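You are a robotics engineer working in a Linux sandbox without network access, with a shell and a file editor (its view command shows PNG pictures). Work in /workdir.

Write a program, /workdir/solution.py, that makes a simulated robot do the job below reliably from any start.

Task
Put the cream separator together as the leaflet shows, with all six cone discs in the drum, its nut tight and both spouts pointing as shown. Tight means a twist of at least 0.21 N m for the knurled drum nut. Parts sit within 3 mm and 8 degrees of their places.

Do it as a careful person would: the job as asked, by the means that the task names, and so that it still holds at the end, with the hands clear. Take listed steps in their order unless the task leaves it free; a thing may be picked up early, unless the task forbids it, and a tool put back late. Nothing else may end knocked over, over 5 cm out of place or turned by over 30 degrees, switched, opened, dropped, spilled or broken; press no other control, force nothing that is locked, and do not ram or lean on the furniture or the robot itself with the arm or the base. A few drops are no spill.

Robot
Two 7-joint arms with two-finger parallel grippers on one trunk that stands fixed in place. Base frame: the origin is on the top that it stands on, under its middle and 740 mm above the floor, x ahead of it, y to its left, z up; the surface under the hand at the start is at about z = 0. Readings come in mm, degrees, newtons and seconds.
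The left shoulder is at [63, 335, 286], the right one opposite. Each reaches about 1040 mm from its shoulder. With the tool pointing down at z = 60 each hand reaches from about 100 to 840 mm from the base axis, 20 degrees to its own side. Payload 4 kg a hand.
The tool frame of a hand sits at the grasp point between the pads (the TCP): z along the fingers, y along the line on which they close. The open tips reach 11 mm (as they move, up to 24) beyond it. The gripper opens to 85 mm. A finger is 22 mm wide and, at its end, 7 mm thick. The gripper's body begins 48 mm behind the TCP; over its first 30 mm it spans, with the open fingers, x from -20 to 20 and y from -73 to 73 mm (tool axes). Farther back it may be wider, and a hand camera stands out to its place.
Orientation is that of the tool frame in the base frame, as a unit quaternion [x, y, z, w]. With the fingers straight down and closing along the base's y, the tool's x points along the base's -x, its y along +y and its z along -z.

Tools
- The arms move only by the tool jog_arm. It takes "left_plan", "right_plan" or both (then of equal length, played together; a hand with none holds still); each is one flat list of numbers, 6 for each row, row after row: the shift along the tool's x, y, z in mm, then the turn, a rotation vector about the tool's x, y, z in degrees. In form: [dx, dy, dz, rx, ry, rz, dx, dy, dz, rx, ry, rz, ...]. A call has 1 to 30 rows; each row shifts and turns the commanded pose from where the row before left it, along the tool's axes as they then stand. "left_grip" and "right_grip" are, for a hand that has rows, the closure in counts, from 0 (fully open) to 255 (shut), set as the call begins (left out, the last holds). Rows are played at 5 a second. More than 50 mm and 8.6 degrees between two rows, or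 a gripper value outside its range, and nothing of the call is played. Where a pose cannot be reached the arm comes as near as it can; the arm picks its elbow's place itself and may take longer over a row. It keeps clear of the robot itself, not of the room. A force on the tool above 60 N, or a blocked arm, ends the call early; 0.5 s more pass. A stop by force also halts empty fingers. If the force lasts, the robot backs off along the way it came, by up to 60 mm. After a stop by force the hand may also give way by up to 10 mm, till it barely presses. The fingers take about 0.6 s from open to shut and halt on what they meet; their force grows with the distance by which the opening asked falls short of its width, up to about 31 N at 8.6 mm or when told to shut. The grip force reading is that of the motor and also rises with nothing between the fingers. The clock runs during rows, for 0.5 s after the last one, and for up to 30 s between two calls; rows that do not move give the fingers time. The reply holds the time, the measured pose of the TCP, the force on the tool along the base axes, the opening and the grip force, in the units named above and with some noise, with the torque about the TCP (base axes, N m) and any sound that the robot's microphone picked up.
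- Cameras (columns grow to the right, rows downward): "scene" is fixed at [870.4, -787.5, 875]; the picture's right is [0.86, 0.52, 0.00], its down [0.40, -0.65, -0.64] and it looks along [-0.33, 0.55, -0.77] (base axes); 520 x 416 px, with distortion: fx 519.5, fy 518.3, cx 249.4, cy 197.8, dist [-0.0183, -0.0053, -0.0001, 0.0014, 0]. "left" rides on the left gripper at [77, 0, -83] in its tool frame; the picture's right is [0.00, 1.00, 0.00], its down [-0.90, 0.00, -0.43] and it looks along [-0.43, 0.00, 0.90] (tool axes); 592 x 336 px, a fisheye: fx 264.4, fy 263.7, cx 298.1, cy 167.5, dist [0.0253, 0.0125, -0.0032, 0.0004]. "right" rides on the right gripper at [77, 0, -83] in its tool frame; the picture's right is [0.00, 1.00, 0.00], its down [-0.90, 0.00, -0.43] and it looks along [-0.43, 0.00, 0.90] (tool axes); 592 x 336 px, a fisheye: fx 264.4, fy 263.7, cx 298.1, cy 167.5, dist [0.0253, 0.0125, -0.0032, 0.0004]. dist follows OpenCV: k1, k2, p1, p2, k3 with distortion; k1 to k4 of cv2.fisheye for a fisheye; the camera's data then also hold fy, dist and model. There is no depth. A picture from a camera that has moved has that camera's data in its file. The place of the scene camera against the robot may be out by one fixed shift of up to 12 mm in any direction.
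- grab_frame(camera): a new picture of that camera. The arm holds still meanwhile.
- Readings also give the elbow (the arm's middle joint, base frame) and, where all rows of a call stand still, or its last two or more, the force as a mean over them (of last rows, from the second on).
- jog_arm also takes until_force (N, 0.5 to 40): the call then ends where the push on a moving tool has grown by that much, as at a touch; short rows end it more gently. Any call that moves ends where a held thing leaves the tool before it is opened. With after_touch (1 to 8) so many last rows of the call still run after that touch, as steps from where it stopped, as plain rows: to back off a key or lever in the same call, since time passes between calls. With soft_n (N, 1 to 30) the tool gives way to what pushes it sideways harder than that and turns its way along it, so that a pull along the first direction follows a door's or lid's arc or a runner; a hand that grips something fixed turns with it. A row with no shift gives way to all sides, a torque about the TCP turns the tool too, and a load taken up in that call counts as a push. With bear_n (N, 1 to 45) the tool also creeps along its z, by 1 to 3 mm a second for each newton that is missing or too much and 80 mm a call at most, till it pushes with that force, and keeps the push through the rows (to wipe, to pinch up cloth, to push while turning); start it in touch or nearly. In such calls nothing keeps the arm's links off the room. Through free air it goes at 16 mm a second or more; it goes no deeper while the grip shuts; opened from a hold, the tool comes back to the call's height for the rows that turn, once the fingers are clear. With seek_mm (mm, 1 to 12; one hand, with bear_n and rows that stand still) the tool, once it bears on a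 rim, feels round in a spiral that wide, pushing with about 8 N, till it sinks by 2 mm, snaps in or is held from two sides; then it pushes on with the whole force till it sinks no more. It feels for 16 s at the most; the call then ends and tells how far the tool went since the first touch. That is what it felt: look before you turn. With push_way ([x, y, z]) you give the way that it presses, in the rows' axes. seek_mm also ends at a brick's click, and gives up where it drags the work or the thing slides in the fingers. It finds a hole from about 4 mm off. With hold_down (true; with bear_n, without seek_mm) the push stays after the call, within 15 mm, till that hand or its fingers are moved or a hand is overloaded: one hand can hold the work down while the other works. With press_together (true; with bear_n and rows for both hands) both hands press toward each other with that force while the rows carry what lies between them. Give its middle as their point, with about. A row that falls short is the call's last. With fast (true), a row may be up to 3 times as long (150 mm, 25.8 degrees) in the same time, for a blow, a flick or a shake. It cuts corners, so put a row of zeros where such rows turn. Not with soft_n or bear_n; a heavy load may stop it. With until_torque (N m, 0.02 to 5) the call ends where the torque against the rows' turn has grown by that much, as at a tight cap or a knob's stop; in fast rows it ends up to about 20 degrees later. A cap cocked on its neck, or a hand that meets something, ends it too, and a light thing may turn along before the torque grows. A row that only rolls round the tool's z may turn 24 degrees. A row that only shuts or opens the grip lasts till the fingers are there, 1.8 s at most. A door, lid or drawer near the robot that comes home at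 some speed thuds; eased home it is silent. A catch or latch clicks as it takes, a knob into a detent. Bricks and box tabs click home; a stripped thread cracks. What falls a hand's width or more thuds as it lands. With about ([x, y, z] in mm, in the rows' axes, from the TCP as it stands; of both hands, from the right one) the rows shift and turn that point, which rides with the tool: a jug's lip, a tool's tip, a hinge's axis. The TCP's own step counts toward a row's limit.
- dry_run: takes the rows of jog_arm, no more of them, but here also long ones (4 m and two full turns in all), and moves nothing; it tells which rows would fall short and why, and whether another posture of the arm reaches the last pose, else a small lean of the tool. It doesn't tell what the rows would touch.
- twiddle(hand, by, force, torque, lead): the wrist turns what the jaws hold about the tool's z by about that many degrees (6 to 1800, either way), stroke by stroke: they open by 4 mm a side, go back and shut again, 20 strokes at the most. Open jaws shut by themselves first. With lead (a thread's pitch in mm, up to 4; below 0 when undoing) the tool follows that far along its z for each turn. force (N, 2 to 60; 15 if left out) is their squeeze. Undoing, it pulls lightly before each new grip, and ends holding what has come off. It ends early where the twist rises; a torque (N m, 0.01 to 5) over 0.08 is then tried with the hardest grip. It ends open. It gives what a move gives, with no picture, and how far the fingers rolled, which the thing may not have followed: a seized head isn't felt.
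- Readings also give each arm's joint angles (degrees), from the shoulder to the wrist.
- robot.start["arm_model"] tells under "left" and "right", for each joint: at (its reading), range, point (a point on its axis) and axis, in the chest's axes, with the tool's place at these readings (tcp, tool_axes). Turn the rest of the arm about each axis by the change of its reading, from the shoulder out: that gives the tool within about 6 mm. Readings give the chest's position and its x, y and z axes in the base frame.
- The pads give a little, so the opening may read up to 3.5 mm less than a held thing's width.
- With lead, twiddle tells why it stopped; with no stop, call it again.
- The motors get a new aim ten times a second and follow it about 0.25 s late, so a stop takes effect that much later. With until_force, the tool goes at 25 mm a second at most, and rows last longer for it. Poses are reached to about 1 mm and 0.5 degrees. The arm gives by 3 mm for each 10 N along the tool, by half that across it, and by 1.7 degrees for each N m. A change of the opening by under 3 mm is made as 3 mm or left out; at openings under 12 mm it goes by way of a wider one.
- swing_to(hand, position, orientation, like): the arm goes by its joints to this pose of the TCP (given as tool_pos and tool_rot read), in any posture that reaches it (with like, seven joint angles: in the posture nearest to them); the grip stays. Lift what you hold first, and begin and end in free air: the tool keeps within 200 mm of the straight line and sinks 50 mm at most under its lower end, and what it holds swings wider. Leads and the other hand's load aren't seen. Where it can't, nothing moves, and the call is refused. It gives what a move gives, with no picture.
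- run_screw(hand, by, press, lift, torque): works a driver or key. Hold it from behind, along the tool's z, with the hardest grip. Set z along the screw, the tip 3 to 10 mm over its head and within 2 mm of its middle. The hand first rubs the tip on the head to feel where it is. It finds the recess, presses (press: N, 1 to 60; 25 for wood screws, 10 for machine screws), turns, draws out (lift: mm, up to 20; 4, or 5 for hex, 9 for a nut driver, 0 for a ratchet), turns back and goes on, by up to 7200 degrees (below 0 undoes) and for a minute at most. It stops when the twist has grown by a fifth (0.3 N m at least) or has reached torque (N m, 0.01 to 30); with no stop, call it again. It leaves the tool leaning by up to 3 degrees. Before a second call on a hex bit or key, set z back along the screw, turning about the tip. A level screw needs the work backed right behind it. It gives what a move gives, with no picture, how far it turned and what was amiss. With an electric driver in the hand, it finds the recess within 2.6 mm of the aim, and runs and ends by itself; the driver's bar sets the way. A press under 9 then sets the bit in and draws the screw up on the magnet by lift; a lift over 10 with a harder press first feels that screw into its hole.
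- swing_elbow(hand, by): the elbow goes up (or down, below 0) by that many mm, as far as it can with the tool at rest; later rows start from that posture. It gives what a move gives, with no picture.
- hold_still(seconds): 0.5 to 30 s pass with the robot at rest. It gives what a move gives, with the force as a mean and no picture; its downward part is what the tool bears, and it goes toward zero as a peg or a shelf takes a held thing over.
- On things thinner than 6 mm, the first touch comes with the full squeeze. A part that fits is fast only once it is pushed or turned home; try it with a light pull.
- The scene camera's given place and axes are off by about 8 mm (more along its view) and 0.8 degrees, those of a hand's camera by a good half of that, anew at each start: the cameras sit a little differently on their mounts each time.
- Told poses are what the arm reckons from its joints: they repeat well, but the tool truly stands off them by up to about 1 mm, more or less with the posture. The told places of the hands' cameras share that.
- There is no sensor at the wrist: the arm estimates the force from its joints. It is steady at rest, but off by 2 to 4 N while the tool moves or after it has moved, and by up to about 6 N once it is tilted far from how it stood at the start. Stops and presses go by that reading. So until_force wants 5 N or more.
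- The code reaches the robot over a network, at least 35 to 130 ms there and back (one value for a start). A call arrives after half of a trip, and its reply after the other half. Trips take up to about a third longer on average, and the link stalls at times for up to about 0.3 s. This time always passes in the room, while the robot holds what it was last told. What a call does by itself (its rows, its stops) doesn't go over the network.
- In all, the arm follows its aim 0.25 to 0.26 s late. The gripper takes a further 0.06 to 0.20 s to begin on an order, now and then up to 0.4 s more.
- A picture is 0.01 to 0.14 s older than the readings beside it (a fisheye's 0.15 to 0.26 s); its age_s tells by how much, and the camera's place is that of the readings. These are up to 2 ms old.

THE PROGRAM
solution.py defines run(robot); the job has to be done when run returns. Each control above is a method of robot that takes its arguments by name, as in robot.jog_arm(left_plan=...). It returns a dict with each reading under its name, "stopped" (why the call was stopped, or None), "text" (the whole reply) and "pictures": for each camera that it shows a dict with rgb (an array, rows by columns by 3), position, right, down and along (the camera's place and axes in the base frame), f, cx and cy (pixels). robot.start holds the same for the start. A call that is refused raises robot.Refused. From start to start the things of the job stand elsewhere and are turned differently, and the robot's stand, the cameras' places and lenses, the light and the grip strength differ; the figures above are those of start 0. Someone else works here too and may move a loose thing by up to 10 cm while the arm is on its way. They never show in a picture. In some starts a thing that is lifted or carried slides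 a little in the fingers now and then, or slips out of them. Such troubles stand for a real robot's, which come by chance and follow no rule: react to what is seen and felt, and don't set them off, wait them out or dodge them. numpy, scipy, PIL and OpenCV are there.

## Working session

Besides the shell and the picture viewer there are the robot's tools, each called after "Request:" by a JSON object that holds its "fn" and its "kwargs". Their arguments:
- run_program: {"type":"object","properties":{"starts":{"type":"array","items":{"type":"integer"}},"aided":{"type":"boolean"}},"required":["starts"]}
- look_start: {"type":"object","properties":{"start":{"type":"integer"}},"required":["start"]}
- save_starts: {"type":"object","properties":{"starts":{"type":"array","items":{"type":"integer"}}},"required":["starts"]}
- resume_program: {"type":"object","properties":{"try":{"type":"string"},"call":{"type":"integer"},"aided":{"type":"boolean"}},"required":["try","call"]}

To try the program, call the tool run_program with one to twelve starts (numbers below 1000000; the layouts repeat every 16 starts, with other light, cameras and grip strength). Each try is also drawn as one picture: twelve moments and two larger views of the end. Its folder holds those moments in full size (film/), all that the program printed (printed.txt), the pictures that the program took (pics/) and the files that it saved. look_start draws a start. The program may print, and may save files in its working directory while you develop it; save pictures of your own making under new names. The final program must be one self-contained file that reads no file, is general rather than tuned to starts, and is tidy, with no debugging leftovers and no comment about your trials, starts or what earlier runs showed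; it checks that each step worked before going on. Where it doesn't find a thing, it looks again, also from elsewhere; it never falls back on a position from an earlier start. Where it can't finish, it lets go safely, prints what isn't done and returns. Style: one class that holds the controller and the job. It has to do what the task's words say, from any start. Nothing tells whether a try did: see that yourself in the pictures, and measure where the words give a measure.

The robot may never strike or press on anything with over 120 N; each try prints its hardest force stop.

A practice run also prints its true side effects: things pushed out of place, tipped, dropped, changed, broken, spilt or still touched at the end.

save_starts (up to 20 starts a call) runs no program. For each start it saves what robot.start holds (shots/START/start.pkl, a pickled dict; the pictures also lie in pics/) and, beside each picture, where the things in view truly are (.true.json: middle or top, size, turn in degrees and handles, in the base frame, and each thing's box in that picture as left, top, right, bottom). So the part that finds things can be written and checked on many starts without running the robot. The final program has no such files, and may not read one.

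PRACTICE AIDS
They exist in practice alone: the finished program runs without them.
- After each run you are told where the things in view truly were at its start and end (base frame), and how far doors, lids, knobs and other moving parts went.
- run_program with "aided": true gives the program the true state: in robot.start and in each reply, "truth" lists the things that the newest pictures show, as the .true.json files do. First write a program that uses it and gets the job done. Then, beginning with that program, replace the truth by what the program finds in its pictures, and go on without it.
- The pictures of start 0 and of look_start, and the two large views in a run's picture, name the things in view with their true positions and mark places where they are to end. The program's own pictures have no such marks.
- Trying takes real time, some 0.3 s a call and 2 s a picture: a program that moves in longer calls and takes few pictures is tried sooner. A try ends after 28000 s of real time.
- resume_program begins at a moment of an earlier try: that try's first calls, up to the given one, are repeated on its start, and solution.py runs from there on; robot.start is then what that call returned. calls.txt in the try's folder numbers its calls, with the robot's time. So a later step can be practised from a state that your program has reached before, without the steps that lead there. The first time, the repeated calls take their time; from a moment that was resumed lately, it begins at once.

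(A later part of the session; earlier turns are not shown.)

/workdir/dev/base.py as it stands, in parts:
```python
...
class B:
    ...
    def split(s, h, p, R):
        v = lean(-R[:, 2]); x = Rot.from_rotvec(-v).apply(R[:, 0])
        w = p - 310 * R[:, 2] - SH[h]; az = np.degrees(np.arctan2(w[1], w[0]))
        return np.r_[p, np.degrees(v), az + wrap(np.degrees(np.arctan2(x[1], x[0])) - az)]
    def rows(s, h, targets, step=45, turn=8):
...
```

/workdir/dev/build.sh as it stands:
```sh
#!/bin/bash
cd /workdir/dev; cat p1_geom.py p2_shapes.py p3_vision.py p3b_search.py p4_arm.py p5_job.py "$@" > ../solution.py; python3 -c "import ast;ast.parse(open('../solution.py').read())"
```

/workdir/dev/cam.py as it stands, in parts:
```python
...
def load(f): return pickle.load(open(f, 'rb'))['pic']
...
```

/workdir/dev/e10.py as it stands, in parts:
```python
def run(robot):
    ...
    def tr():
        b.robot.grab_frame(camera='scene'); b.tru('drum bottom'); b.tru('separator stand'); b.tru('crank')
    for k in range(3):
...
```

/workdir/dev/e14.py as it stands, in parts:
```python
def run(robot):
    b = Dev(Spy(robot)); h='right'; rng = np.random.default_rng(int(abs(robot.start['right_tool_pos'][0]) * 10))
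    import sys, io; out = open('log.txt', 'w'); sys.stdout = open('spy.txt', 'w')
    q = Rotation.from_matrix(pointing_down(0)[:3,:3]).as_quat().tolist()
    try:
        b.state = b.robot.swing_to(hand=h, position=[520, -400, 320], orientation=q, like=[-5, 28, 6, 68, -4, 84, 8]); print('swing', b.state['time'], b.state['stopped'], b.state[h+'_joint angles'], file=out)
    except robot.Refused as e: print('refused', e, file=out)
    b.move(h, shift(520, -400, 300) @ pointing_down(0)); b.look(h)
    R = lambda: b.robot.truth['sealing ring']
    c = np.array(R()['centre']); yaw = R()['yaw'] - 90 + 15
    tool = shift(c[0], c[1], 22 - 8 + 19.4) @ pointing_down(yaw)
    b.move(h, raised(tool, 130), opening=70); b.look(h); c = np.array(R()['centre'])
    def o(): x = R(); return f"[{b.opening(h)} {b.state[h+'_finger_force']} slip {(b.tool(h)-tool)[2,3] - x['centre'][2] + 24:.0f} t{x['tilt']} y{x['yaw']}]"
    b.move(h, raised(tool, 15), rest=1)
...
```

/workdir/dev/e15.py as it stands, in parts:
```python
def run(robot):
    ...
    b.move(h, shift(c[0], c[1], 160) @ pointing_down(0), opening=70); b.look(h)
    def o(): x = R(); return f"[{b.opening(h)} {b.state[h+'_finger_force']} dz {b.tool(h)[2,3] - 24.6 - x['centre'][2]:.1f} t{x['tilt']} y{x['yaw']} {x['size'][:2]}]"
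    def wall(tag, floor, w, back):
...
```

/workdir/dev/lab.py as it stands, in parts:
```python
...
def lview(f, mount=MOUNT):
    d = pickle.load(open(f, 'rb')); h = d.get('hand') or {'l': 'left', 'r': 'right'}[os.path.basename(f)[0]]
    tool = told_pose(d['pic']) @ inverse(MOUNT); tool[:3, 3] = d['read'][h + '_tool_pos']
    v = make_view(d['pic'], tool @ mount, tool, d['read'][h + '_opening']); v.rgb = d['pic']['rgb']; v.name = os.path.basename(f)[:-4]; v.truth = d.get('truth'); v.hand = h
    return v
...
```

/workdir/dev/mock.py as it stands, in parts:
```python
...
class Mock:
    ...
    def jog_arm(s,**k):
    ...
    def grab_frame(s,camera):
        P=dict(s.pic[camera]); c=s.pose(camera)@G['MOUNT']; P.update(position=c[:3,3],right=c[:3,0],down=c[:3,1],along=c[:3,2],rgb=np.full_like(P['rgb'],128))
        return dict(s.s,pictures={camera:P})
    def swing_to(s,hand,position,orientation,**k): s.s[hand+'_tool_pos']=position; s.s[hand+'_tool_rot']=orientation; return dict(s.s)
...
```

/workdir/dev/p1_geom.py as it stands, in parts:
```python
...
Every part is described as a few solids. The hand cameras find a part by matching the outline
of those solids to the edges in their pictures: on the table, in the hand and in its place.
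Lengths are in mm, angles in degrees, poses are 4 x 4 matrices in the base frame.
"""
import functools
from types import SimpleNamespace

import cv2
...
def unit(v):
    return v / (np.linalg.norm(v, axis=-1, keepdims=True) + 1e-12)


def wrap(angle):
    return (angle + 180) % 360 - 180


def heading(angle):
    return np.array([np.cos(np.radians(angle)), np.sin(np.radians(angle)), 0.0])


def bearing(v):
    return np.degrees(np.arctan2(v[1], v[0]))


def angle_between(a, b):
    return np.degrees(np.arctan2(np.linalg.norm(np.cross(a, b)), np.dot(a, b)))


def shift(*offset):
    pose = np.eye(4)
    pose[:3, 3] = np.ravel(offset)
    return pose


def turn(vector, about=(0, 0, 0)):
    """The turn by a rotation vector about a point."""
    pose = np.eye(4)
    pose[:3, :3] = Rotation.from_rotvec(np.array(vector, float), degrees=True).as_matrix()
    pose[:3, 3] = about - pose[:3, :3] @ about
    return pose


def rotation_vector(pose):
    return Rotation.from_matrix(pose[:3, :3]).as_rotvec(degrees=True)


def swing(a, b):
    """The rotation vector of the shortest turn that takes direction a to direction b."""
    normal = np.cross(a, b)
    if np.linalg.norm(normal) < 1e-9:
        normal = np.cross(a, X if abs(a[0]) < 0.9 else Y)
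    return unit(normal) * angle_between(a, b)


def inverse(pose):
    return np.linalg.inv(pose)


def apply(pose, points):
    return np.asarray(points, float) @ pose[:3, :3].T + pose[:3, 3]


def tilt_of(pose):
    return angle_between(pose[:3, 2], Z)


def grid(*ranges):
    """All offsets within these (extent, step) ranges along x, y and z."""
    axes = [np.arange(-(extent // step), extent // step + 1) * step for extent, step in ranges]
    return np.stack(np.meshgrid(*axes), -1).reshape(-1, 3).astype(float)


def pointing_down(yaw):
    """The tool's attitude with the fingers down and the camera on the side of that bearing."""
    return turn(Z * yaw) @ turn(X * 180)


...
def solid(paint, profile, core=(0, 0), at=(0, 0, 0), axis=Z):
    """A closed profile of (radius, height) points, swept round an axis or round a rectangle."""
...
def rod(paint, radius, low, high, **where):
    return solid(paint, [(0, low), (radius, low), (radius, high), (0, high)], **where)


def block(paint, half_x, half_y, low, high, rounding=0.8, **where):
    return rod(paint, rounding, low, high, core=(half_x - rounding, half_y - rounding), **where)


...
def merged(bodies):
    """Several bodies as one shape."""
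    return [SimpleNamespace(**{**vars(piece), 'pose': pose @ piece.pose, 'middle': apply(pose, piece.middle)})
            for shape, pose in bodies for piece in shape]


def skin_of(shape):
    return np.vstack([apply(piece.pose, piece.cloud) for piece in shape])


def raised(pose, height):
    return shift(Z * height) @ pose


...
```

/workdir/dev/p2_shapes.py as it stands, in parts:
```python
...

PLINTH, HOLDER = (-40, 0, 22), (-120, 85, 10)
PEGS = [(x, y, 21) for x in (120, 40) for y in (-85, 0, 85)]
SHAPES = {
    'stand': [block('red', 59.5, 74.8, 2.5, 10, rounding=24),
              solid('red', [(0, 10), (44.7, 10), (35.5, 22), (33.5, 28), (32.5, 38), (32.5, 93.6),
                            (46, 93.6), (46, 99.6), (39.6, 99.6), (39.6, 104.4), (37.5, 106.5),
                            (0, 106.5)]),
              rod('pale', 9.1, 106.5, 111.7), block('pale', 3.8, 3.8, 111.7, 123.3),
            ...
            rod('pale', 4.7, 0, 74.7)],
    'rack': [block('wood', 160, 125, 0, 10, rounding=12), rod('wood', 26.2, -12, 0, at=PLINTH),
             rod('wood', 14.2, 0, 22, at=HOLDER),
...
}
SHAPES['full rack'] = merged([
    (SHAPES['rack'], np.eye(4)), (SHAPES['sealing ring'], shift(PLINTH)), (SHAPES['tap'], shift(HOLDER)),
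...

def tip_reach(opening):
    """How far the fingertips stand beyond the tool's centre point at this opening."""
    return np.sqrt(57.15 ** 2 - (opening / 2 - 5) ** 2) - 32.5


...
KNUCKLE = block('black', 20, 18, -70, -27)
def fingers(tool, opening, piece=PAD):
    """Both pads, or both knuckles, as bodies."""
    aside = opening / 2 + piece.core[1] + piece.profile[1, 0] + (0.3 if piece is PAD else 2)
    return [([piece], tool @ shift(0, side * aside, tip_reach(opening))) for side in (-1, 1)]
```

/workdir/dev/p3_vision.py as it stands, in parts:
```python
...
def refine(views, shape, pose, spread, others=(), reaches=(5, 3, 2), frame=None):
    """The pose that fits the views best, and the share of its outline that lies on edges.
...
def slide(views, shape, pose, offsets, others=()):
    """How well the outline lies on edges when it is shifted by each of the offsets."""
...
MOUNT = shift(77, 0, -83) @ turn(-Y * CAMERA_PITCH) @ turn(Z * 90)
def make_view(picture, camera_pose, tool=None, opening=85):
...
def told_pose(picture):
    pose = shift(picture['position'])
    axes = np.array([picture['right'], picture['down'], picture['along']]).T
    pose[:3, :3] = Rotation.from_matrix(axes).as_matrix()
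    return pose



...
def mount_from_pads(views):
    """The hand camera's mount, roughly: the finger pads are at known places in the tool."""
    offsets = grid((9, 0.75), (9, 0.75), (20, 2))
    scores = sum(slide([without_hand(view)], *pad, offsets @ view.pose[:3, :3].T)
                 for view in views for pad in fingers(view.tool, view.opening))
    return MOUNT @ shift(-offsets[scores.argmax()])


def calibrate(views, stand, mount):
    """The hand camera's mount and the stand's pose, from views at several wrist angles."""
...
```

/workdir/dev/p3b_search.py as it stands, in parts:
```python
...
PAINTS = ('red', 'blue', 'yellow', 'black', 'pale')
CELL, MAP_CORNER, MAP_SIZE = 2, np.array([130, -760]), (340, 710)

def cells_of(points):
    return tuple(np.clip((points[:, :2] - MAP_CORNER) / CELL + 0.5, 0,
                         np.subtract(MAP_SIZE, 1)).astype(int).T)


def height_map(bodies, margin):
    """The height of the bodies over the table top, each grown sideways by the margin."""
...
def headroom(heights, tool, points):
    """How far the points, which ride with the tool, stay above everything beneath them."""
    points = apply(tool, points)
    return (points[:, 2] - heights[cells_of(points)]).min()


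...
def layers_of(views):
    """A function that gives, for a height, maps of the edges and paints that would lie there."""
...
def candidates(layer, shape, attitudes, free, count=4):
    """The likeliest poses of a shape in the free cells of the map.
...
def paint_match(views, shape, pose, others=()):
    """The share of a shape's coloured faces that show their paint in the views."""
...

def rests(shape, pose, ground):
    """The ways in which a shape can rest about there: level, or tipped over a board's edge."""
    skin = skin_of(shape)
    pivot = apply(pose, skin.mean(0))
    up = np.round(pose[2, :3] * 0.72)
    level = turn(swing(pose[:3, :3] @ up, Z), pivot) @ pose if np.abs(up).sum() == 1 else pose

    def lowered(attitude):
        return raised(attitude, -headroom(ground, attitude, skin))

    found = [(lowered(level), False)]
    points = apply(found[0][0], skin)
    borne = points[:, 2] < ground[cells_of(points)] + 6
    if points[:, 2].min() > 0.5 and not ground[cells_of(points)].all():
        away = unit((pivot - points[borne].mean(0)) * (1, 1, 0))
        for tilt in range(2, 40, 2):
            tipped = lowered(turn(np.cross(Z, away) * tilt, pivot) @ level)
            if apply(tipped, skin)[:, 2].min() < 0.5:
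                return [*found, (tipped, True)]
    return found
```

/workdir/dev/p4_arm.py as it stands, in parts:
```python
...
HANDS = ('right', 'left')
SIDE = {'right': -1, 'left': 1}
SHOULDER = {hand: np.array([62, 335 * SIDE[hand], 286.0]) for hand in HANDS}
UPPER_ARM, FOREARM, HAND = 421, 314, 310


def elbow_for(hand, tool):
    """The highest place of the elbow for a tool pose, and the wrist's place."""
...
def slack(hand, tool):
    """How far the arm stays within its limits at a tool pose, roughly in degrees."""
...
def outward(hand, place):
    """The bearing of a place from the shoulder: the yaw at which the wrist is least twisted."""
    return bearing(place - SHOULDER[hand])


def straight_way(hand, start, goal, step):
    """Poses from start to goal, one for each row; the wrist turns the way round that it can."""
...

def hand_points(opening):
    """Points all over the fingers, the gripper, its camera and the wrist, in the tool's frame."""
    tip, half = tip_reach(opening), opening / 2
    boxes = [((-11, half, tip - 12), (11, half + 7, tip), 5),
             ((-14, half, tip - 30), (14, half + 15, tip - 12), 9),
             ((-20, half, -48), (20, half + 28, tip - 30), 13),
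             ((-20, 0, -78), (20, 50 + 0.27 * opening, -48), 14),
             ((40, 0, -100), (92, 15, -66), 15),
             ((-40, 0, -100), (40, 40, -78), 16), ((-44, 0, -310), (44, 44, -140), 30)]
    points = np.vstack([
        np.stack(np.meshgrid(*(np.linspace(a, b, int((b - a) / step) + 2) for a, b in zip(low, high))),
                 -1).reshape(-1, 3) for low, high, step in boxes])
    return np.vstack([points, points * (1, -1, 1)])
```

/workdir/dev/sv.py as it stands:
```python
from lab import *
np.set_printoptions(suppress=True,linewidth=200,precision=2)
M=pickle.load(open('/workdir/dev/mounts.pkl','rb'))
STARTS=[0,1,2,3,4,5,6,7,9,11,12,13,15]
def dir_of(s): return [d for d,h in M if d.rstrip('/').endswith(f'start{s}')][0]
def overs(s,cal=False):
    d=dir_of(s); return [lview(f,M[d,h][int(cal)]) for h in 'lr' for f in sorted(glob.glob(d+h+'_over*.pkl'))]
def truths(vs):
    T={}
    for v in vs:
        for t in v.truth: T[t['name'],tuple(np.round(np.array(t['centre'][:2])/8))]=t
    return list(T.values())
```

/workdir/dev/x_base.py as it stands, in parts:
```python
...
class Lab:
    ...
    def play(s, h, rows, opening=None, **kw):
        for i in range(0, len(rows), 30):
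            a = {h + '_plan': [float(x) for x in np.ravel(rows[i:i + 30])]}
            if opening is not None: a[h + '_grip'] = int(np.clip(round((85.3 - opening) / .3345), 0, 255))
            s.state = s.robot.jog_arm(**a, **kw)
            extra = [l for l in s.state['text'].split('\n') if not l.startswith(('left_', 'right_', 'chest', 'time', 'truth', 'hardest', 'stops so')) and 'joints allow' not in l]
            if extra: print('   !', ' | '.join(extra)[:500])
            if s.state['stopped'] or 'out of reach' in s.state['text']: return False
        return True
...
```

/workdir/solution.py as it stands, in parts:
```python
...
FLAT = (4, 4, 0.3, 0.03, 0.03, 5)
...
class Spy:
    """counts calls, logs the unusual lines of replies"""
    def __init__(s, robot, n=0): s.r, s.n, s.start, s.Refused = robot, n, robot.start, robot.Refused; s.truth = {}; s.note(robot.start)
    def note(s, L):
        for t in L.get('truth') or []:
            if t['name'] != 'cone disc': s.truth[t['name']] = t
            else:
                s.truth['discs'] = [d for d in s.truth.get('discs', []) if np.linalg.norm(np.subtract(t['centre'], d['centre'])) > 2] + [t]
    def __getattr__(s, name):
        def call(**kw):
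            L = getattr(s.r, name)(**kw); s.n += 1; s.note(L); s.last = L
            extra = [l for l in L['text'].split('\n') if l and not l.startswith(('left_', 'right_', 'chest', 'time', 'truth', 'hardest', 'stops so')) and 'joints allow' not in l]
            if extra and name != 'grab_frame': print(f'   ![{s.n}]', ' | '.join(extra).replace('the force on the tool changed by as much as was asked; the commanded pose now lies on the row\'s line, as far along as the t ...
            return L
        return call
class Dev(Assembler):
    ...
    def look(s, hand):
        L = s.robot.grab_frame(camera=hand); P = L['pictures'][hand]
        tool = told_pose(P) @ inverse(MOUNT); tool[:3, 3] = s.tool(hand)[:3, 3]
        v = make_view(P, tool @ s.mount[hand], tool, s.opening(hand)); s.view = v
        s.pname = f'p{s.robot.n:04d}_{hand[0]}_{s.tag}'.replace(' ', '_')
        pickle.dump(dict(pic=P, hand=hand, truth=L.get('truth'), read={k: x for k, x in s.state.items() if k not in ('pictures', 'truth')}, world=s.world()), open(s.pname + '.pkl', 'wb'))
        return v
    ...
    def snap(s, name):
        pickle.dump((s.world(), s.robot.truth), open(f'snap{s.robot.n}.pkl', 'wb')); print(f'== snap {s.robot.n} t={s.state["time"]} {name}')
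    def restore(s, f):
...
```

```bash
cd /workdir/dev; mkdir -p old; cp p*_*.py x_debug.py old/; python3 - <<'E'
import re
s=open('p2_shapes.py').read()
s=s.replace("""PLINTH, HOLDER = (-40, 0, 22), (-120, 85, 10)
PEGS = [(x, y, 21) for x in (120, 40) for y in (-85, 0, 85)]
""","")
a=s.index("    'rack': [block"); b=s.index("    'tray':")
s=s[:a]+"""    'plinth': [rod('wood', 26.2, -12, 0)],
    'holder': [rod('wood', 14.2, 0, 22)],
    'peg': [solid('wood', [(0, -11), (14, -11), (14, 0), (7.5, 0), (7.5, 23), (0, 23)])],
    'rack': [block('wood', 160, 125, 0, 10, rounding=12)],
"""+s[b:]
a=s.index("SHAPES['full rack']"); b=s.index("def tip_reach")
s=s[:a]+"""ON_RACK = [*((kind, shift(-40, 0, 22)) for kind in ('plinth', 'sealing ring')),
           *((kind, shift(-120, 85, 10)) for kind in ('holder', 'tap')),
           *((kind, shift(x, y, 21)) for x in (40, 120) for y in (85, 0, -85)
             for kind in ('peg', 'cone disc'))]
SHAPES['full rack'] = SHAPES['rack'] + merged((SHAPES[kind], pose) for kind, pose in ON_RACK)
BOARDS, POSTS = ('rack', 'tray'), ('plinth', 'holder', 'peg')
FIXTURES = ('stand', 'full rack', 'tray', 'leaflet')


"""+s[b:]
open('p2_shapes.py','w').write(s)

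s=open('p3b_search.py').read()
a=s.index("def rests(")
s=s[:a]+'''def own_up(pose):
    """The direction of that axis of a thing which points upward."""
    axis = np.abs(pose[2, :3]).argmax()
    return pose[:3, axis] * np.sign(pose[2, axis])


def attitudes(kind):
    """The ways in which a thing may stand on the table or on a board, as candidates wants them."""
    level, all_round = np.eye(4), range(0, 360, 6)
    if kind in FIXTURES:
        return [(level, all_round if kind == 'stand' else np.arange(-15, 15.1, 1.5))]
    skin = skin_of(SHAPES[kind])

    def resting(pose, floor):
        return raised(pose, floor - apply(pose, skin)[:, 2].min())

    if kind == 'crank' or 'spout' in kind:
        return [(resting(turn(X * 90 * (kind == 'crank')), floor), all_round) for floor in (0, 10)]
    foot = np.hypot(*skin[skin[:, 2] < 0.1, :2].T).max()
    tilts = np.degrees(np.arcsin(np.minimum(10 / foot / np.array([2.6, 1.8, 1.25]), 0.55)))
    return [*((resting(level, floor), [0]) for floor in (0, 10)),
            *((resting(turn(Y * tilt), 0), range(0, 360, 90)) for tilt in tilts)]


def rests(shape, pose, ground):
    """The ways in which a shape can rest about there: as given, level, or over a board's edge."""
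    skin = skin_of(shape)
    pivot = apply(pose, skin.mean(0))

    def lowered(attitude):
        return raised(attitude, -headroom(ground, attitude, skin))

    level = lowered(turn(swing(own_up(pose), Z), pivot) @ pose)
    found = [pose] + [level] * bool(np.abs(level - pose).max() > 0.6 or is_tipped(pose))
    points = apply(level, skin)
    borne = points[:, 2] < ground[cells_of(points)] + 6
    if points[:, 2].min() > 0.5 and not ground[cells_of(points)].all():
        away = unit((pivot - points[borne].mean(0)) * (1, 1, 0))
        for tilt in range(2, 40, 2):
            tipped = lowered(turn(np.cross(Z, away) * tilt, pivot) @ level)
            if apply(tipped, skin)[:, 2].min() < 0.5:
                return [*found, tipped]
    return found


def is_tipped(pose):
    return angle_between(own_up(pose), Z) > 1


def best_fit(views, kind, guesses, ground, others):
    """The pose near one of the guesses in which a thing fits the views best, and its score."""
    shape, fits = SHAPES[kind], []
    for guess in guesses:
        nearest = sorted(views, key=lambda view: np.linalg.norm((view.pose - guess)[:2, 3]))[:2]
        for pose in [guess] if kind in FIXTURES else rests(shape, guess, ground):
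            tipped = is_tipped(pose)
            pose, score = refine(nearest, shape, pose, TIPPED if tipped else FLAT, others, (4, 3, 2))
            fits.append((pose, score + 0.2 * paint_match(nearest, shape, pose, others) - 0.03 * tipped))
    return max(fits, key=lambda fit: fit[1])


def nudged(views, shape, pose, others, offsets, turns=((0, 0, 0),)):
    """The best of the poses that one of the turns about its origin and one of the offsets give."""
    poses = [turn(vector, pose[:3, 3]) @ pose for vector in turns]
    scores = np.array([slide(views, shape, turned, offsets, others) for turned in poses])
    which, where = np.unravel_index(scores.argmax(), scores.shape)
    return shift(offsets[where]) @ poses[which]
'''
s=s.replace("CELL, MAP_CORNER","FLAT, TIPPED = (4, 4, 0.3, 0.03, 0.03, 5), (4, 4, 1.5, 3, 3, 5)\nCELL, MAP_CORNER",1)
open('p3b_search.py','w').write(s)
E
cat > p5_job.py <<'E'

# ---------------------------------------------------------------------------------- the job

def step_of(kind, seat, entry, width, tips, yaw=None, leans=(0, 8, -8, 16, -16), drop=0):
    """One step of the leaflet.

    seat: the part's height on the stand. entry: how far above that it meets what guides it.
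    width, tips: the width that the fingers grip, and the height of their tips on the part.
    yaw: its turn against the stand, if that matters. drop: how far above its seat it is let go.
    """
    return SimpleNamespace(kind=kind, seat=shift(0, 0, seat) @ turn(Z * (yaw or 0)), entry=entry,
                           width=width, tips=tips, round=yaw is None, leans=leans, drop=drop,
                           way=-Z)


SLIGHT, STRONG = (0, 5, -5, 10, -10), (0, 8, -8, 16, -16, 24, -24)
LEAFLET = [
    SimpleNamespace(kind='crank', seat=shift(50, 0, 74.4) @ turn(Y * 90), entry=32, width=7.9,
                    round=False, drop=0, way=-X),
    step_of('drum bottom', 111.7, 12, 16, 57, leans=STRONG),
    step_of('sealing ring', 127.7, 68, 56, -8, leans=(0,), drop=9.5),
    *(step_of('cone disc', 132 + 4.55 * k, 63 - 4.55 * k, 48, -3, leans=(0,), drop=max(5 - 4 * k, 1.5))
      for k in range(6)),
    step_of('drum hood', 131.7, 63, 58.2, 10),
    step_of('drum nut', 181, 14, 28.2, 2, leans=(0,)),
    step_of('skim milk spout', 99.6, 95, 79.4, 62.5, yaw=230, leans=SLIGHT),
    step_of('cream spout', 161.6, 33, 79.4, 36.5, yaw=310, leans=SLIGHT),
    step_of('float chamber', 197.6, 6, 79.4, 36.5, leans=SLIGHT),
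    step_of('float', 209.3, 31, 11.4, 15, leans=STRONG),
    step_of('milk tank', 233.6, 6, 5.5, 60, leans=(0,)),
    step_of('tap', 245.3, 18, 21.6, 77, leans=STRONG),
]
LOOSE_PARTS = ('skim milk spout', 'cream spout', 'milk tank', 'float chamber', 'crank', 'float',
               'drum hood', 'drum bottom', 'drum nut')
TOURS = [[*(('left', 610, y, 0) for y in (80, 250, 420)),
          *(('right', 610, y, 0) for y in (-600, -430, -260, -90))],
         [('right', 500, -200, -90), ('right', 500, -330, 90), ('right', 500, -520, 90),
          ('left', 500, 150, 90), ('left', 500, 330, -90)]]
UNFOLDED = {'left': ((560, 220, 330), [13, 33, 0, 60, 0, 87, 13]),
            'right': ((520, -400, 330), [-5, 28, 6, 68, -4, 84, 8])}
SURE = 0.46
NUT_PITCH, NUT_TORQUE = 1.5, 0.3


def grasps(step):
    """The ways to hold a part: the tool's pose in the part's frame, and how awkward each is."""
    behind = shift(0, 0, -tip_reach(step.width))
    if step.kind == 'crank':
        lying = shift(0, 0, 20.9) @ turn(Z * 180) @ turn(X * 90)
        for lean in (28, 22, 34):
            corner = shift(-23.5, 0, -5) @ pointing_down(0) @ turn(-Y * lean) @ shift(-11, 0, 0)
            yield lying @ corner @ behind, abs(lean - 28)
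        return
    spacing = {'sealing ring': 30, 'drum nut': 5}.get(step.kind, 15)
    for lean in step.leans:
        aside = np.sign(lean) * min(abs(lean) / 3, 4)
        tips = step.tips + (11 - abs(aside)) * np.sin(np.radians(abs(lean)))
        grasp = shift(0, 0, tips) @ pointing_down(0) @ turn(Y * lean) @ shift(aside, 0, 0) @ behind
        holds = [grasp]
        if step.kind == 'milk tank':
            holds = [turn(-X * side * 6.3, (0, side * 69.4, tips)) @ shift(0, side * 69.4, 0) @ grasp
                     for side in (-1, 1)]
        for hold in holds:
            for spin in range(15, 375, spacing):
                yield turn(Z * spin) @ hold, abs(lean)


class Assembler:
    """Drives both arms and puts the separator together."""

    def __init__(self, robot):
        self.robot, self.state = robot, robot.start
        self.mount = dict.fromkeys(HANDS, MOUNT)
        self.hand = 'left'
        self.stand = None
        self.things = []
        self.fitted = []
        self.load = None
        self.last_seen = {}

    # ------------------------------------------------------------------ what is known

    def tool(self, hand=None):
        hand = hand or self.hand
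        pose = shift(self.state[f'{hand}_tool_pos'])
        pose[:3, :3] = Rotation.from_quat(self.state[f'{hand}_tool_rot']).as_matrix()
        return pose

    def opening(self):
        return self.state[f'{self.hand}_opening']

    def holds(self, step):
        return max(step.width - 5, 1.2) < self.opening() < step.width + 2.5

    def known(self, kind):
        return next((thing for thing in self.things if thing.kind == kind), None)

    def remember(self, kind, pose):
        self.things.append(SimpleNamespace(kind=kind, pose=pose))

    def forget(self, thing):
        self.things = [other for other in self.things if other is not thing]
        self.last_seen[thing.kind] = thing.pose[:3, 3]

    def machine(self):
        """The stand and the parts that are on it, as bodies."""
        if self.stand is None:
            return []
        return [(SHAPES['stand'], self.stand),
                *((SHAPES[step.kind], self.stand @ step.seat) for step in self.fitted)]

    def bodies(self, but=None, without=()):
        return self.machine() + [(SHAPES[thing.kind], thing.pose) for thing in self.things
                                 if thing is not but and thing.kind not in without]

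    def ground(self):
        """The height map of the flat tops that a part can stand on."""
        tops = [(SHAPES[thing.kind], thing.pose) for thing in self.things if thing.kind in BOARDS]
        tops += [(shape[:1], pose) for shape, pose in self.machine()[:1]]
        return cv2.morphologyEx(height_map(tops, 0), cv2.MORPH_CLOSE, np.ones((3, 3)))

    # ------------------------------------------------------------------ moving

    def play(self, rows, opening=None, **options):
        """Plays the rows; tells whether they ran to their end."""
        if opening is not None:
            options[f'{self.hand}_grip'] = int(np.clip(round((85.3 - opening) / 0.3345), 0, 255))
        for first in range(0, len(rows), 30):
            options[f'{self.hand}_plan'] = np.ravel(rows[first:first + 30]).tolist()
            self.state = self.robot.jog_arm(**options)
            if self.state['stopped'] or any(words in self.state['text'] for words in FELL_SHORT):
                return False
        return True

    def move(self, *goals, step=45, rest=0, **options):
        poses = [self.tool()]
        for goal in goals:
            poses += straight_way(self.hand, poses[-1], goal, step)
        return self.play(rows_along(poses) + [np.zeros(6)] * rest, **options)

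    def settle(self, goal):
        for _ in range(2):
            change = inverse(self.tool()) @ goal
            if np.linalg.norm(change[:3, 3]) < 0.7 and np.linalg.norm(rotation_vector(change)) < 0.6:
                break
            self.move(goal, step=20, rest=1)

    def push(self, goal, way, force):
        """Goes toward the goal till something resists; tells how far it stays short."""
        self.move(goal, step=5, until_force=force)
        return (goal - self.tool())[:3, 3] @ way

    def bear_down(self, force, rows, **options):
        return self.play(rows, bear_n=force, push_way=(-Z @ self.tool()[:3, :3]).tolist(), **options)

    def grip(self, opening):
        self.play([np.zeros(6)], opening)

    def travel(self, goal, opening=None):
        """Takes the tool and its load to the goal, over everything on the way."""
        points = hand_points(self.opening())
        if opening is not None:
            points = np.vstack([points, hand_points(opening)])
        if self.load:
            points = np.vstack([points, apply(self.load.held, skin_of(SHAPES[self.load.kind])[::5])])
        start = self.tool()
        heights = height_map(self.bodies(), 16)
        way = [start, *straight_way(self.hand, start, goal, 44)]
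        needed = np.array([pose[2, 3] + 22 - headroom(heights, pose, points) for pose in way])
        needed = np.maximum(needed, np.maximum(np.r_[needed[1:], 0], np.r_[0, needed[:-1]]))
        needed = np.maximum(needed, [pose[2, 3] for pose in way])
        levels = np.minimum(np.maximum.accumulate(needed), np.maximum.accumulate(needed[::-1])[::-1])
        way = [raised(pose, level - pose[2, 3]) for pose, level in zip(way, levels)]
        way = way[int(levels[0] < start[2, 3] + 1):] + [goal] * int(levels[-1] > goal[2, 3] + 0.01)
        if not self.move(*way, step=49, rest=1, opening=opening):
            raise RuntimeError(f'the {self.hand} arm was stopped on its way')

    def park(self):
        if SIDE[self.hand] * self.tool()[1, 3] < 400 or self.tool()[2, 3] < 280:
            self.travel(shift(470, SIDE[self.hand] * 450, 300) @ pointing_down(0))

    def use(self, hand):
        """Makes this the working hand, with the other one out of its way."""
        if hand != self.hand:
            self.park()
            self.hand = hand

    def unfold(self):
        """Brings both arms into the elbow-up posture that all plans assume."""
        for hand, (position, joints) in UNFOLDED.items():
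            orientation = Rotation.from_matrix(pointing_down(0)[:3, :3]).as_quat().tolist()
            self.state = self.robot.swing_to(hand=hand, position=list(position),
                                             orientation=orientation, like=joints)

    # ------------------------------------------------------------------ seeing

    def look(self):
        picture = self.robot.grab_frame(camera=self.hand)['pictures'][self.hand]
        tool = told_pose(picture) @ inverse(MOUNT)
        tool[:3, 3] = self.tool()[:3, 3]
        view = make_view(picture, tool @ self.mount[self.hand], tool, self.opening())
        view.hand = self.hand
        return view

    def tour(self, stations):
        """Views of the table from high above, one from each station."""
        views = []
        for hand, x, y, yaw in stations:
            self.use(hand)
            tool = shift(x, y, 300) @ pointing_down(yaw)
            tool = raised(tool, max(25 - headroom(height_map(self.bodies(), 40), tool, hand_points(85)), 0))
            while slack(hand, tool) < 4:
                tool = shift(-10 * heading(outward(hand, tool[:3, 3]))) @ tool
            self.travel(tool, 85.3)
            views.append(self.look())
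        return views

    def spot(self, views, layer, kind):
        """The pose of a thing, if the views show it where nothing else is known to stand."""
        free = np.ones(MAP_SIZE, bool)
        if kind not in FIXTURES:
            taken = height_map(self.bodies(without=['leaflet']), 6)
            free = cv2.morphologyEx(taken, cv2.MORPH_CLOSE, np.ones((9, 9))) <= 12
            free &= height_map([(SHAPES['leaflet'], self.known('leaflet').pose)], 14) == 0
        free[:60] = False
        ground, others = self.ground(), self.bodies(without=BOARDS)
        guesses = candidates(layer, SHAPES[kind], attitudes(kind), free)
        pose, score = best_fit(views, kind, guesses, ground, others)
        if 'spout' in kind:
            guess = nudged(views, SHAPES[kind], pose, others, grid((1, 1), (1, 1), (0, 1)),
                           np.outer(range(-21, 22, 3), Z))
            pose, score = best_fit(views, kind, [pose, guess], ground, others)
        return pose if score > SURE else None

    def search(self, kind):
        """Looks for a thing: first about where it was last, then all over, then from elsewhere."""
        tours = TOURS
        if kind in self.last_seen:
            y = self.last_seen[kind][1]
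            tours = [sorted(TOURS[0], key=lambda station: abs(station[2] - y))[:2], *TOURS]
        for stations in tours:
            views = self.tour(stations)
            pose = self.spot(views, layers_of(views), kind)
            if pose is not None:
                return pose
        raise LookupError(f'the {kind} is nowhere to be seen')

    def calibrate_camera(self):
        """Views the stand at three turns of the wrist, which tells how the camera is mounted."""
        middle = outward(self.hand, self.stand[:3, 3])
        place = self.stand[:3, 3] - 25 * heading(middle) + 195 * Z
        views = []
        for turned in (-120, 0, 120):
            self.travel(shift(place) @ pointing_down(middle + turned))
            views.append(self.look())
        guess = nudged(views, SHAPES['stand'], self.stand, (), grid((10, 1), (10, 1), (0, 1)))
        self.mount[self.hand], self.stand, score = calibrate(views, guess, self.mount[self.hand])
        return score

    def survey(self):
        """Finds the stand, calibrates both hand cameras on it, then finds all the rest."""
        views = self.tour(TOURS[0])
        for hand in HANDS:
            self.mount[hand] = mount_from_pads([view for view in views if view.hand == hand])
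        for view in views:
            view.pose = view.tool @ self.mount[view.hand]
        self.stand = self.spot(views, layers_of(views), 'stand')
        if self.stand is None:
            self.stand = self.search('stand')
        for hand in HANDS:
            self.use(hand)
            self.calibrate_camera()
        for view in views:
            view.pose = view.tool @ self.mount[view.hand]
        layer = layers_of(views)
        for kind in FIXTURES[1:] + LOOSE_PARTS:
            pose = self.spot(views, layer, kind)
            if pose is None:
                pose = self.search(kind)
            for name, offset in [('rack', shift(0, 0, 0)), *ON_RACK] if kind == 'full rack' else [(kind, np.eye(4))]:
                self.remember(name, pose @ offset)

    def locate(self, step, thing):
        """Measures a part from close by; tells how far it is from where it was thought to be."""
        views, shape, others = [self.look()], SHAPES[thing.kind], self.bodies(thing, BOARDS)
        turns = np.outer([0] if step.round else range(-12, 13, 3), Z)
        guess = nudged(views, shape, thing.pose, others, grid((12, 1), (12, 1), (0, 1)), turns)
        pose, score = best_fit(views, thing.kind, [guess], self.ground(), others)
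        if score < SURE:
            self.forget(thing)
            raise RuntimeError(f'the {thing.kind} is no longer where it was')
        moved, thing.pose = gap(shape, thing.pose, pose), pose
        return moved

    def sight_machine(self, view, others):
        """Measures the stand, which is loose, and tells how well it shows."""
        whole = merged((shape, inverse(self.stand) @ pose) for shape, pose in self.machine())
        spread = (1, 1, 0.3, 0.02, 0.02, 0.5)
        pose, score = refine([view], whole, self.stand, spread, others, (3, 2))
        if score < 0.42:
            guess = nudged([view], whole, self.stand, others, grid((16, 1), (16, 1), (0, 1)),
                           np.outer(range(-9, 10, 3), Z))
            pose, score = max((pose, score), refine([view], whole, guess, spread, others, (3, 2, 2)),
                              key=lambda fit: fit[1])
        if score < 0.3:
            raise RuntimeError('the stand is not where it was')
        self.stand = pose
        return score

    def sight_load(self, view, step):
        """Measures how the part sits between the fingers, and tells how well it shows."""
        shape, others = SHAPES[step.kind], self.bodies(without=BOARDS)
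        pads = view.tool @ shift(0, 0, tip_reach(step.width) - 5)
        spread = (2, 1, 1, 1, 3, 1)
        before = view.tool @ self.load.held
        pose, score = refine([view], shape, before, spread, others, (4, 2, 2), pads)
        if score < 0.45:
            guess = nudged([view], shape, before, others, grid((14, 1), (0, 1), (14, 1)) @ pads[:3, :3].T,
                           np.outer(range(-24, 25, 4), pads[:3, 1]))
            pose, score = max((pose, score), refine([view], shape, guess, spread, others, (3, 2, 2), pads),
                              key=lambda fit: fit[1])
        if score < 0.28:
            raise RuntimeError(f'the {step.kind} does not show between the fingers')
        self.load.held = inverse(view.tool) @ pose
        return score

    # ------------------------------------------------------------------ picking up

    def way_in(self, step):
        return self.stand[:3, :3] @ step.way

    def seat_for(self, step, held, yaw, before=0):
        """The tool's pose that puts a part held like this on its seat, or so far before it."""
        tool = self.stand @ step.seat @ inverse(held)
        if step.round:
            tool = turn(Z * (yaw - bearing(tool[:3, 0])), self.stand[:3, 3]) @ tool
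        return shift(-self.way_in(step) * before) @ tool

    def yaw_at_stand(self, hand, step, held, heights):
        """The wrist's yaw that suits a part held like this best at the stand, and its merit."""
        middle, points, options = outward(hand, self.stand[:3, 3]), hand_points(step.width), []
        for turned in range(-135, 136, 15) if step.round else [0]:
            poses = [self.seat_for(step, held, middle + turned, before) for before in (0, step.entry + 22)]
            spare = min(min(slack(hand, pose), headroom(heights, pose, points), 10) for pose in poses)
            options.append((spare - abs(turned) / 60 if spare >= 0 else -np.inf, middle + turned))
        return max(options)

    def plan(self, step, thing):
        """The hand, the grasp and the fingers' opening that suit a part best."""
        posts = [(SHAPES[other.kind], other.pose) for other in self.things if other.kind in POSTS
                 and np.linalg.norm((other.pose - thing.pose)[:2, 3]) > 10]
        around = self.bodies(thing, POSTS) + posts
        maps = [height_map(around, margin) for margin in (2, 6, 12)]
        beside_stand = height_map(around[len(self.machine()):], 6)
        up = own_up(thing.pose)
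        top = (apply(thing.pose, skin_of(SHAPES[thing.kind])) @ up).max()
        best, at_stand = None, {}
        for hand, play in itertools.product(HANDS, (18, 9)):
            wide = min(step.width + play, 85.3)
            points = np.vstack([hand_points(wide), hand_points(step.width)])
            for grasp, awkward in grasps(step):
                tool = thing.pose @ grasp
                if slack(hand, tool) < 0:
                    continue
                above = shift(up * (top + 22 - (apply(tool, points) @ up).min())) @ tool
                ease = min(min(slack(hand, pose), headroom(maps[0], np.eye(4), arm_points(hand, pose)) / 2)
                           for pose in (tool, above))
                room = sum(min(headroom(heights, tool, points), headroom(heights, above, points)) > 0.5
                           for heights in maps)
                if ease < 0 or not room:
                    continue
                key = (hand, (grasp[2] if step.round else grasp).round(3).tobytes())
                if key not in at_stand:
                    at_stand[key] = self.yaw_at_stand(hand, step, inverse(grasp), beside_stand)
                twist = abs(wrap(bearing(tool[:3, 0]) - outward(hand, tool[:3, 3])))
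                merit = (at_stand[key][0] + min(ease, 10) + 8 * room + play / 2 - 0.7 * awkward
                         - twist / 40 + 0.5 * (hand == self.hand))
                if merit > (best.merit if best else -np.inf):
                    best = SimpleNamespace(merit=merit, hand=hand, grasp=grasp, wide=wide,
                                           above=inverse(thing.pose) @ above)
        if best is None:
            raise LookupError(f'no hand can take the {step.kind} as it lies')
        return best

    def approach(self, step):
        """Brings a hand over the part and measures it; gives the part and the plan for it."""
        if not self.known(step.kind):
            self.remember(step.kind, self.search(step.kind))
        thing = self.known(step.kind)
        for _ in range(3):
            plan = self.plan(step, thing)
            self.use(plan.hand)
            self.travel(thing.pose @ plan.above, plan.wide)
            if self.locate(step, thing) < 5:
                return thing, plan
        raise RuntimeError(f'the {step.kind} could not be measured')

    def pick(self, step):
        thing, plan = self.approach(step)
        tool, above = thing.pose @ plan.grasp, thing.pose @ plan.above
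        self.move(above, step=20)
        if self.push(tool, -own_up(thing.pose), 10) > 4:
            self.move(above, step=20)
            raise RuntimeError(f'the fingers met something over the {step.kind}')
        self.settle(tool)
        if step.kind == 'sealing ring':
            self.pinch_lightly(55.6)
        else:
            self.grip(0)
        if not self.holds(step):
            self.grip(plan.wide)
            self.move(above, step=20)
            raise RuntimeError(f'the fingers did not close on the {step.kind}')
        self.forget(thing)
        self.load = SimpleNamespace(kind=step.kind, held=inverse(self.tool()) @ thing.pose,
                                    source=thing.pose)
        if step.kind == 'sealing ring':
            self.lift_ring(step)
        if not self.move(raised(self.tool(), 32), step=16) or not self.holds(step):
            raise RuntimeError(f'the {step.kind} did not come up')

    def pinch_lightly(self, opening):
        """Closes on soft rubber again and again, till the motor only just feels it."""
        for _ in range(14):
            forces = []
            for _ in range(3):
                self.grip(opening)
                forces.append(self.state[f'{self.hand}_finger_force'])
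            if 0.25 < np.mean(forces) < 0.8:
                return
            opening += 0.33 * np.sign(np.mean(forces) - 0.5)
            self.grip(opening + 5)

    def lift_ring(self, step):
        """Lifts the ring a little; if it has slid down the pads, it is put back for a new grip."""
        low, shape = self.tool(), SHAPES[step.kind]
        self.move(raised(low, 16))
        view, others = self.look(), self.bodies(without=BOARDS)
        wanted = view.tool @ self.load.held
        guess = nudged([view], shape, raised(wanted, -8), others, grid((3, 1), (3, 1), (9, 1)))
        pose, score = refine([view], shape, guess, (2, 2, 2, 2, 2, 0.1), others, (3, 2, 2))
        sunk = (wanted - pose)[2, 3]
        if score > 0.35 and sunk < 3.5 and tilt_of(pose) < 8:
            return
        self.move(raised(low, np.clip(sunk + 4, 0, 16)), step=8, rest=1)
        self.remember(step.kind, self.load.source)
        self.let_go(step)
        self.move(raised(low, 35))
        raise RuntimeError('the sealing ring slid in the fingers')

    # ------------------------------------------------------------------ putting on

    def line_up(self, step):
        """Brings the load just before its guide; gives the tool's pose with the load seated."""
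        beside_stand = height_map(self.bodies()[len(self.machine()):], 6)
        yaw = self.yaw_at_stand(self.hand, step, self.load.held, beside_stand)[1]

        def ready():
            return self.seat_for(step, self.load.held, yaw, step.entry + 7)

        if np.abs(ready() - self.tool()).max() > 6:
            self.travel(shift(-self.way_in(step) * 8) @ ready())
        for _ in range(4):
            before, view = ready(), self.look()
            self.sight_load(view, step)
            self.sight_machine(view, [(SHAPES[step.kind], view.tool @ self.load.held)])
            self.settle(ready())
            if gap(PAD_SPAN, before, ready()) < 2.5:
                break
        return self.seat_for(step, self.load.held, yaw)

    def put_on(self, step):
        """Lines the load up and slides it home, again if it catches."""
        way = self.way_in(step)
        for attempt in range(6):
            seated = self.line_up(step)
            goal = shift(-way * (step.drop or -1.5)) @ seated
            short = self.push(goal, way, 5 if step.kind == 'crank' else 7)
            if not self.holds(step):
                raise RuntimeError(f'the {step.kind} left the fingers')
            if step.kind == 'drum bottom' and 7 < short < 14:
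                short = self.find_socket(goal)
            if short < (11.5 if step.kind == 'drum nut' else 4):
                return seated
            self.move(shift(-way * (step.entry + 7)) @ seated, step=10, rest=1)
        raise RuntimeError(f'the {step.kind} does not go home')

    def find_socket(self, goal):
        """Turns the drum bottom on the spindle till its square socket drops over it."""
        axis, start = self.stand[:3, 3], self.tool()
        sense = max((1, -1), key=lambda s: slack(self.hand, turn(Z * s * 90, axis) @ start))
        for _ in range(10):
            tool = self.tool()
            self.bear_down(5, rows_along([turn(Z * sense * 2 * k, axis) @ tool for k in range(6)]))
            if (self.tool() - goal)[2, 3] < 8:
                break
        return self.push(raised(self.tool(), (goal - self.tool())[2, 3]), -Z, 7)

    def screw_nut(self, step):
        """Runs the nut down in long strokes, then tightens it to the torque."""
        middle, stroke = outward(self.hand, self.stand[:3, 3]), 260
        left = (self.tool() @ self.load.held - self.stand @ step.seat)[2, 3] / NUT_PITCH * 360 - 200
        while left > 40:
            yaw = middle + wrap(bearing(self.tool()[:3, 0]) - middle)
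            angle = min(yaw - middle + stroke / 2, left)
            if not self.bear_down(4, rolls(angle), until_torque=NUT_TORQUE):
                break
            left -= angle
            self.grip(step.width + 12)
            self.play(rolls(-angle if left <= 40 else -stroke))
            self.grip(0)
        for _ in range(5):
            self.state = self.robot.twiddle(hand=self.hand, by=540, lead=NUT_PITCH, torque=NUT_TORQUE)
            if 'rose to the torque' in (self.state['stopped'] or ''):
                return
        raise RuntimeError('the drum nut does not come tight')

    def let_go(self, step):
        self.grip(min(step.width + 12, 85.3))
        self.load = None

    def check(self, step):
        """Looks whether the part sits in its place; if it sits askew, it will be taken again."""
        view, shape = self.look(), SHAPES[step.kind]
        self.sight_machine(view, [(shape, self.stand @ step.seat)])
        seat = self.stand @ step.seat
        pose, score = refine([view], shape, seat, (1, 1, 2, 2, 2, 4), self.machine(), (4, 3, 2), seat)
        return inverse(seat) @ pose, score

    # ------------------------------------------------------------------ the steps

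    def fit(self, step):
        if not self.load:
            self.pick(step)
        self.put_on(step)
        if step.kind == 'drum nut':
            self.screw_nut(step)
        self.let_go(step)
        if step.kind == 'crank':
            self.move(self.tool() @ shift(0, 0, -45), step=15, rest=1)
        else:
            self.move(raised(self.tool(), 45), rest=1)
        self.check(step)
        self.fitted.append(step)

    def recover(self, step):
        """After a mishap: notes a lost load and frees the fingers."""
        if self.load and not self.holds(step):
            self.last_seen[step.kind] = self.tool()[:3, 3]
            self.let_go(step)

    def run(self):
        self.unfold()
        self.survey()
        self.assemble()

    def assemble(self):
        for step in LEAFLET[len(self.fitted):]:
            for _ in range(12 if step.kind == 'sealing ring' else 6):
                try:
                    self.fit(step)
                    break
                except RuntimeError as trouble:
                    print(f'Trying again: {trouble}.')
                    self.recover(step)
            else:
                raise LookupError(f'the {step.kind} could not be fitted')
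        for self.hand in HANDS:
            self.park()
E
python3 - <<'E'
s=open('/workdir/dev/p4_arm.py').read()
s=s.replace("UPPER_ARM, FOREARM, HAND = 421, 314, 310\n","UPPER_ARM, FOREARM, HAND = 421, 314, 310\nFELL_SHORT = ('out of reach', 'would meet', 'was blocked', 'leant on')\n")
s=s.replace("def hand_points(opening):",'''def rows_along(poses):
    return [np.r_[change[:3, 3], rotation_vector(change)]
            for change in (inverse(a) @ b for a, b in zip(poses, poses[1:]))]


def rolls(angle):
    """Rows that turn the tool about its own axis."""
    count = int(abs(angle) // 20) + 1
    return [np.r_[0, 0, 0, 0, 0, angle / count]] * count


def arm_points(hand, tool):
    """Points along the underside of the upper arm and the forearm."""
    elbow, wrist = elbow_for(hand, tool)
    return np.vstack([np.linspace(SHOULDER[hand], elbow, 24)[4:], np.linspace(elbow, wrist, 12)]) - 58 * Z


def hand_points(opening):''')
open('/workdir/dev/p4_arm.py','w').write(s)
s=open('/workdir/dev/p1_geom.py').read()
s=s.replace("import functools\n","import functools\nimport itertools\n")
s=s.replace("def raised(pose",'''def gap(shape, pose, other):
    """The farthest that a point of a shape lies apart between two poses."""
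    points = skin_of(shape)[::20]
    return np.linalg.norm(apply(pose, points) - apply(other, points), axis=1).max()


def raised(pose''')
open('/workdir/dev/p1_geom.py','w').write(s)
s=open('/workdir/dev/p5_job.py').read()
s=s.replace("if gap(PAD_SPAN, before, ready()) < 2.5:","if gap([KNUCKLE], before, ready()) < 2.5:")
open('/workdir/dev/p5_job.py','w').write(s)
E
cat > x_debug.py <<'E'

import pickle, time as _time, traceback, sys
np.set_printoptions(suppress=True, linewidth=200, precision=2)
def fmt(p): return f'{p[:3,3].round(1)} z{(p[:3,2][:2]*57.3).round(1)} yaw {bearing(p[:3,0]):.1f}'
class Spy:
    """counts calls, logs the unusual lines of replies"""
    def __init__(s, robot, n=0): s.r, s.n, s.start, s.Refused = robot, n, robot.start, robot.Refused; s.truth = {}; s.last = robot.start
    def __getattr__(s, name):
        def call(**kw):
            try: L = getattr(s.r, name)(**kw)
            finally: s.n += 1
            s.last = L
            extra = [l for l in L['text'].split('\n') if l and not l.startswith(('left_', 'right_', 'chest', 'time', 'truth', 'hardest', 'stops so')) and 'joints allow' not in l]
            if extra and name != 'grab_frame': print(f'   ![{s.n}]', ' | '.join(extra).replace('the force on the tool changed by as much as was asked; the commanded pose now lies on the row\'s line, as far along as the tool got', 'touch')[:420])
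            return L
        return call
_best_fit = best_fit
def best_fit(views, kind, *a):
    p, sc = _best_fit(views, kind, *a); print(f'  fit {kind} {sc:.2f}', fmt(p)); return p, sc
class Dev(Assembler):
    tag = ''
    def look(s):
        v = super().look(); L = s.robot.last; hand = s.hand
        s.pname = f'p{s.robot.n:04d}_{hand[0]}_{s.tag}'.replace(' ', '_')
        pickle.dump(dict(pic=L['pictures'][hand], hand=hand, truth=L.get('truth'), read={k: x for k, x in s.state.items() if k not in ('pictures', 'truth')}, world=s.world()), open(s.pname + '.pkl', 'wb'))
        return v
    def world(s): return {k: x for k, x in vars(s).items() if k not in ('robot', 'state', 'view', 'fitted')} | {'count': len(s.fitted)}
    def snap(s, name):
        pickle.dump(s.world(), open(f'snap{s.robot.n}.pkl', 'wb')); print(f'== snap {s.robot.n} t={s.state["time"]} cpu={_time.process_time():.0f} {name}', flush=True)
    def restore(s, f):
        vars(s).update(pickle.load(open(f, 'rb'))); s.fitted = LEAFLET[:s.count]; s.robot.n = int(f.split('snap')[-1][:-4])
    def show(s, tag=''):
        L = s.state; h = s.hand
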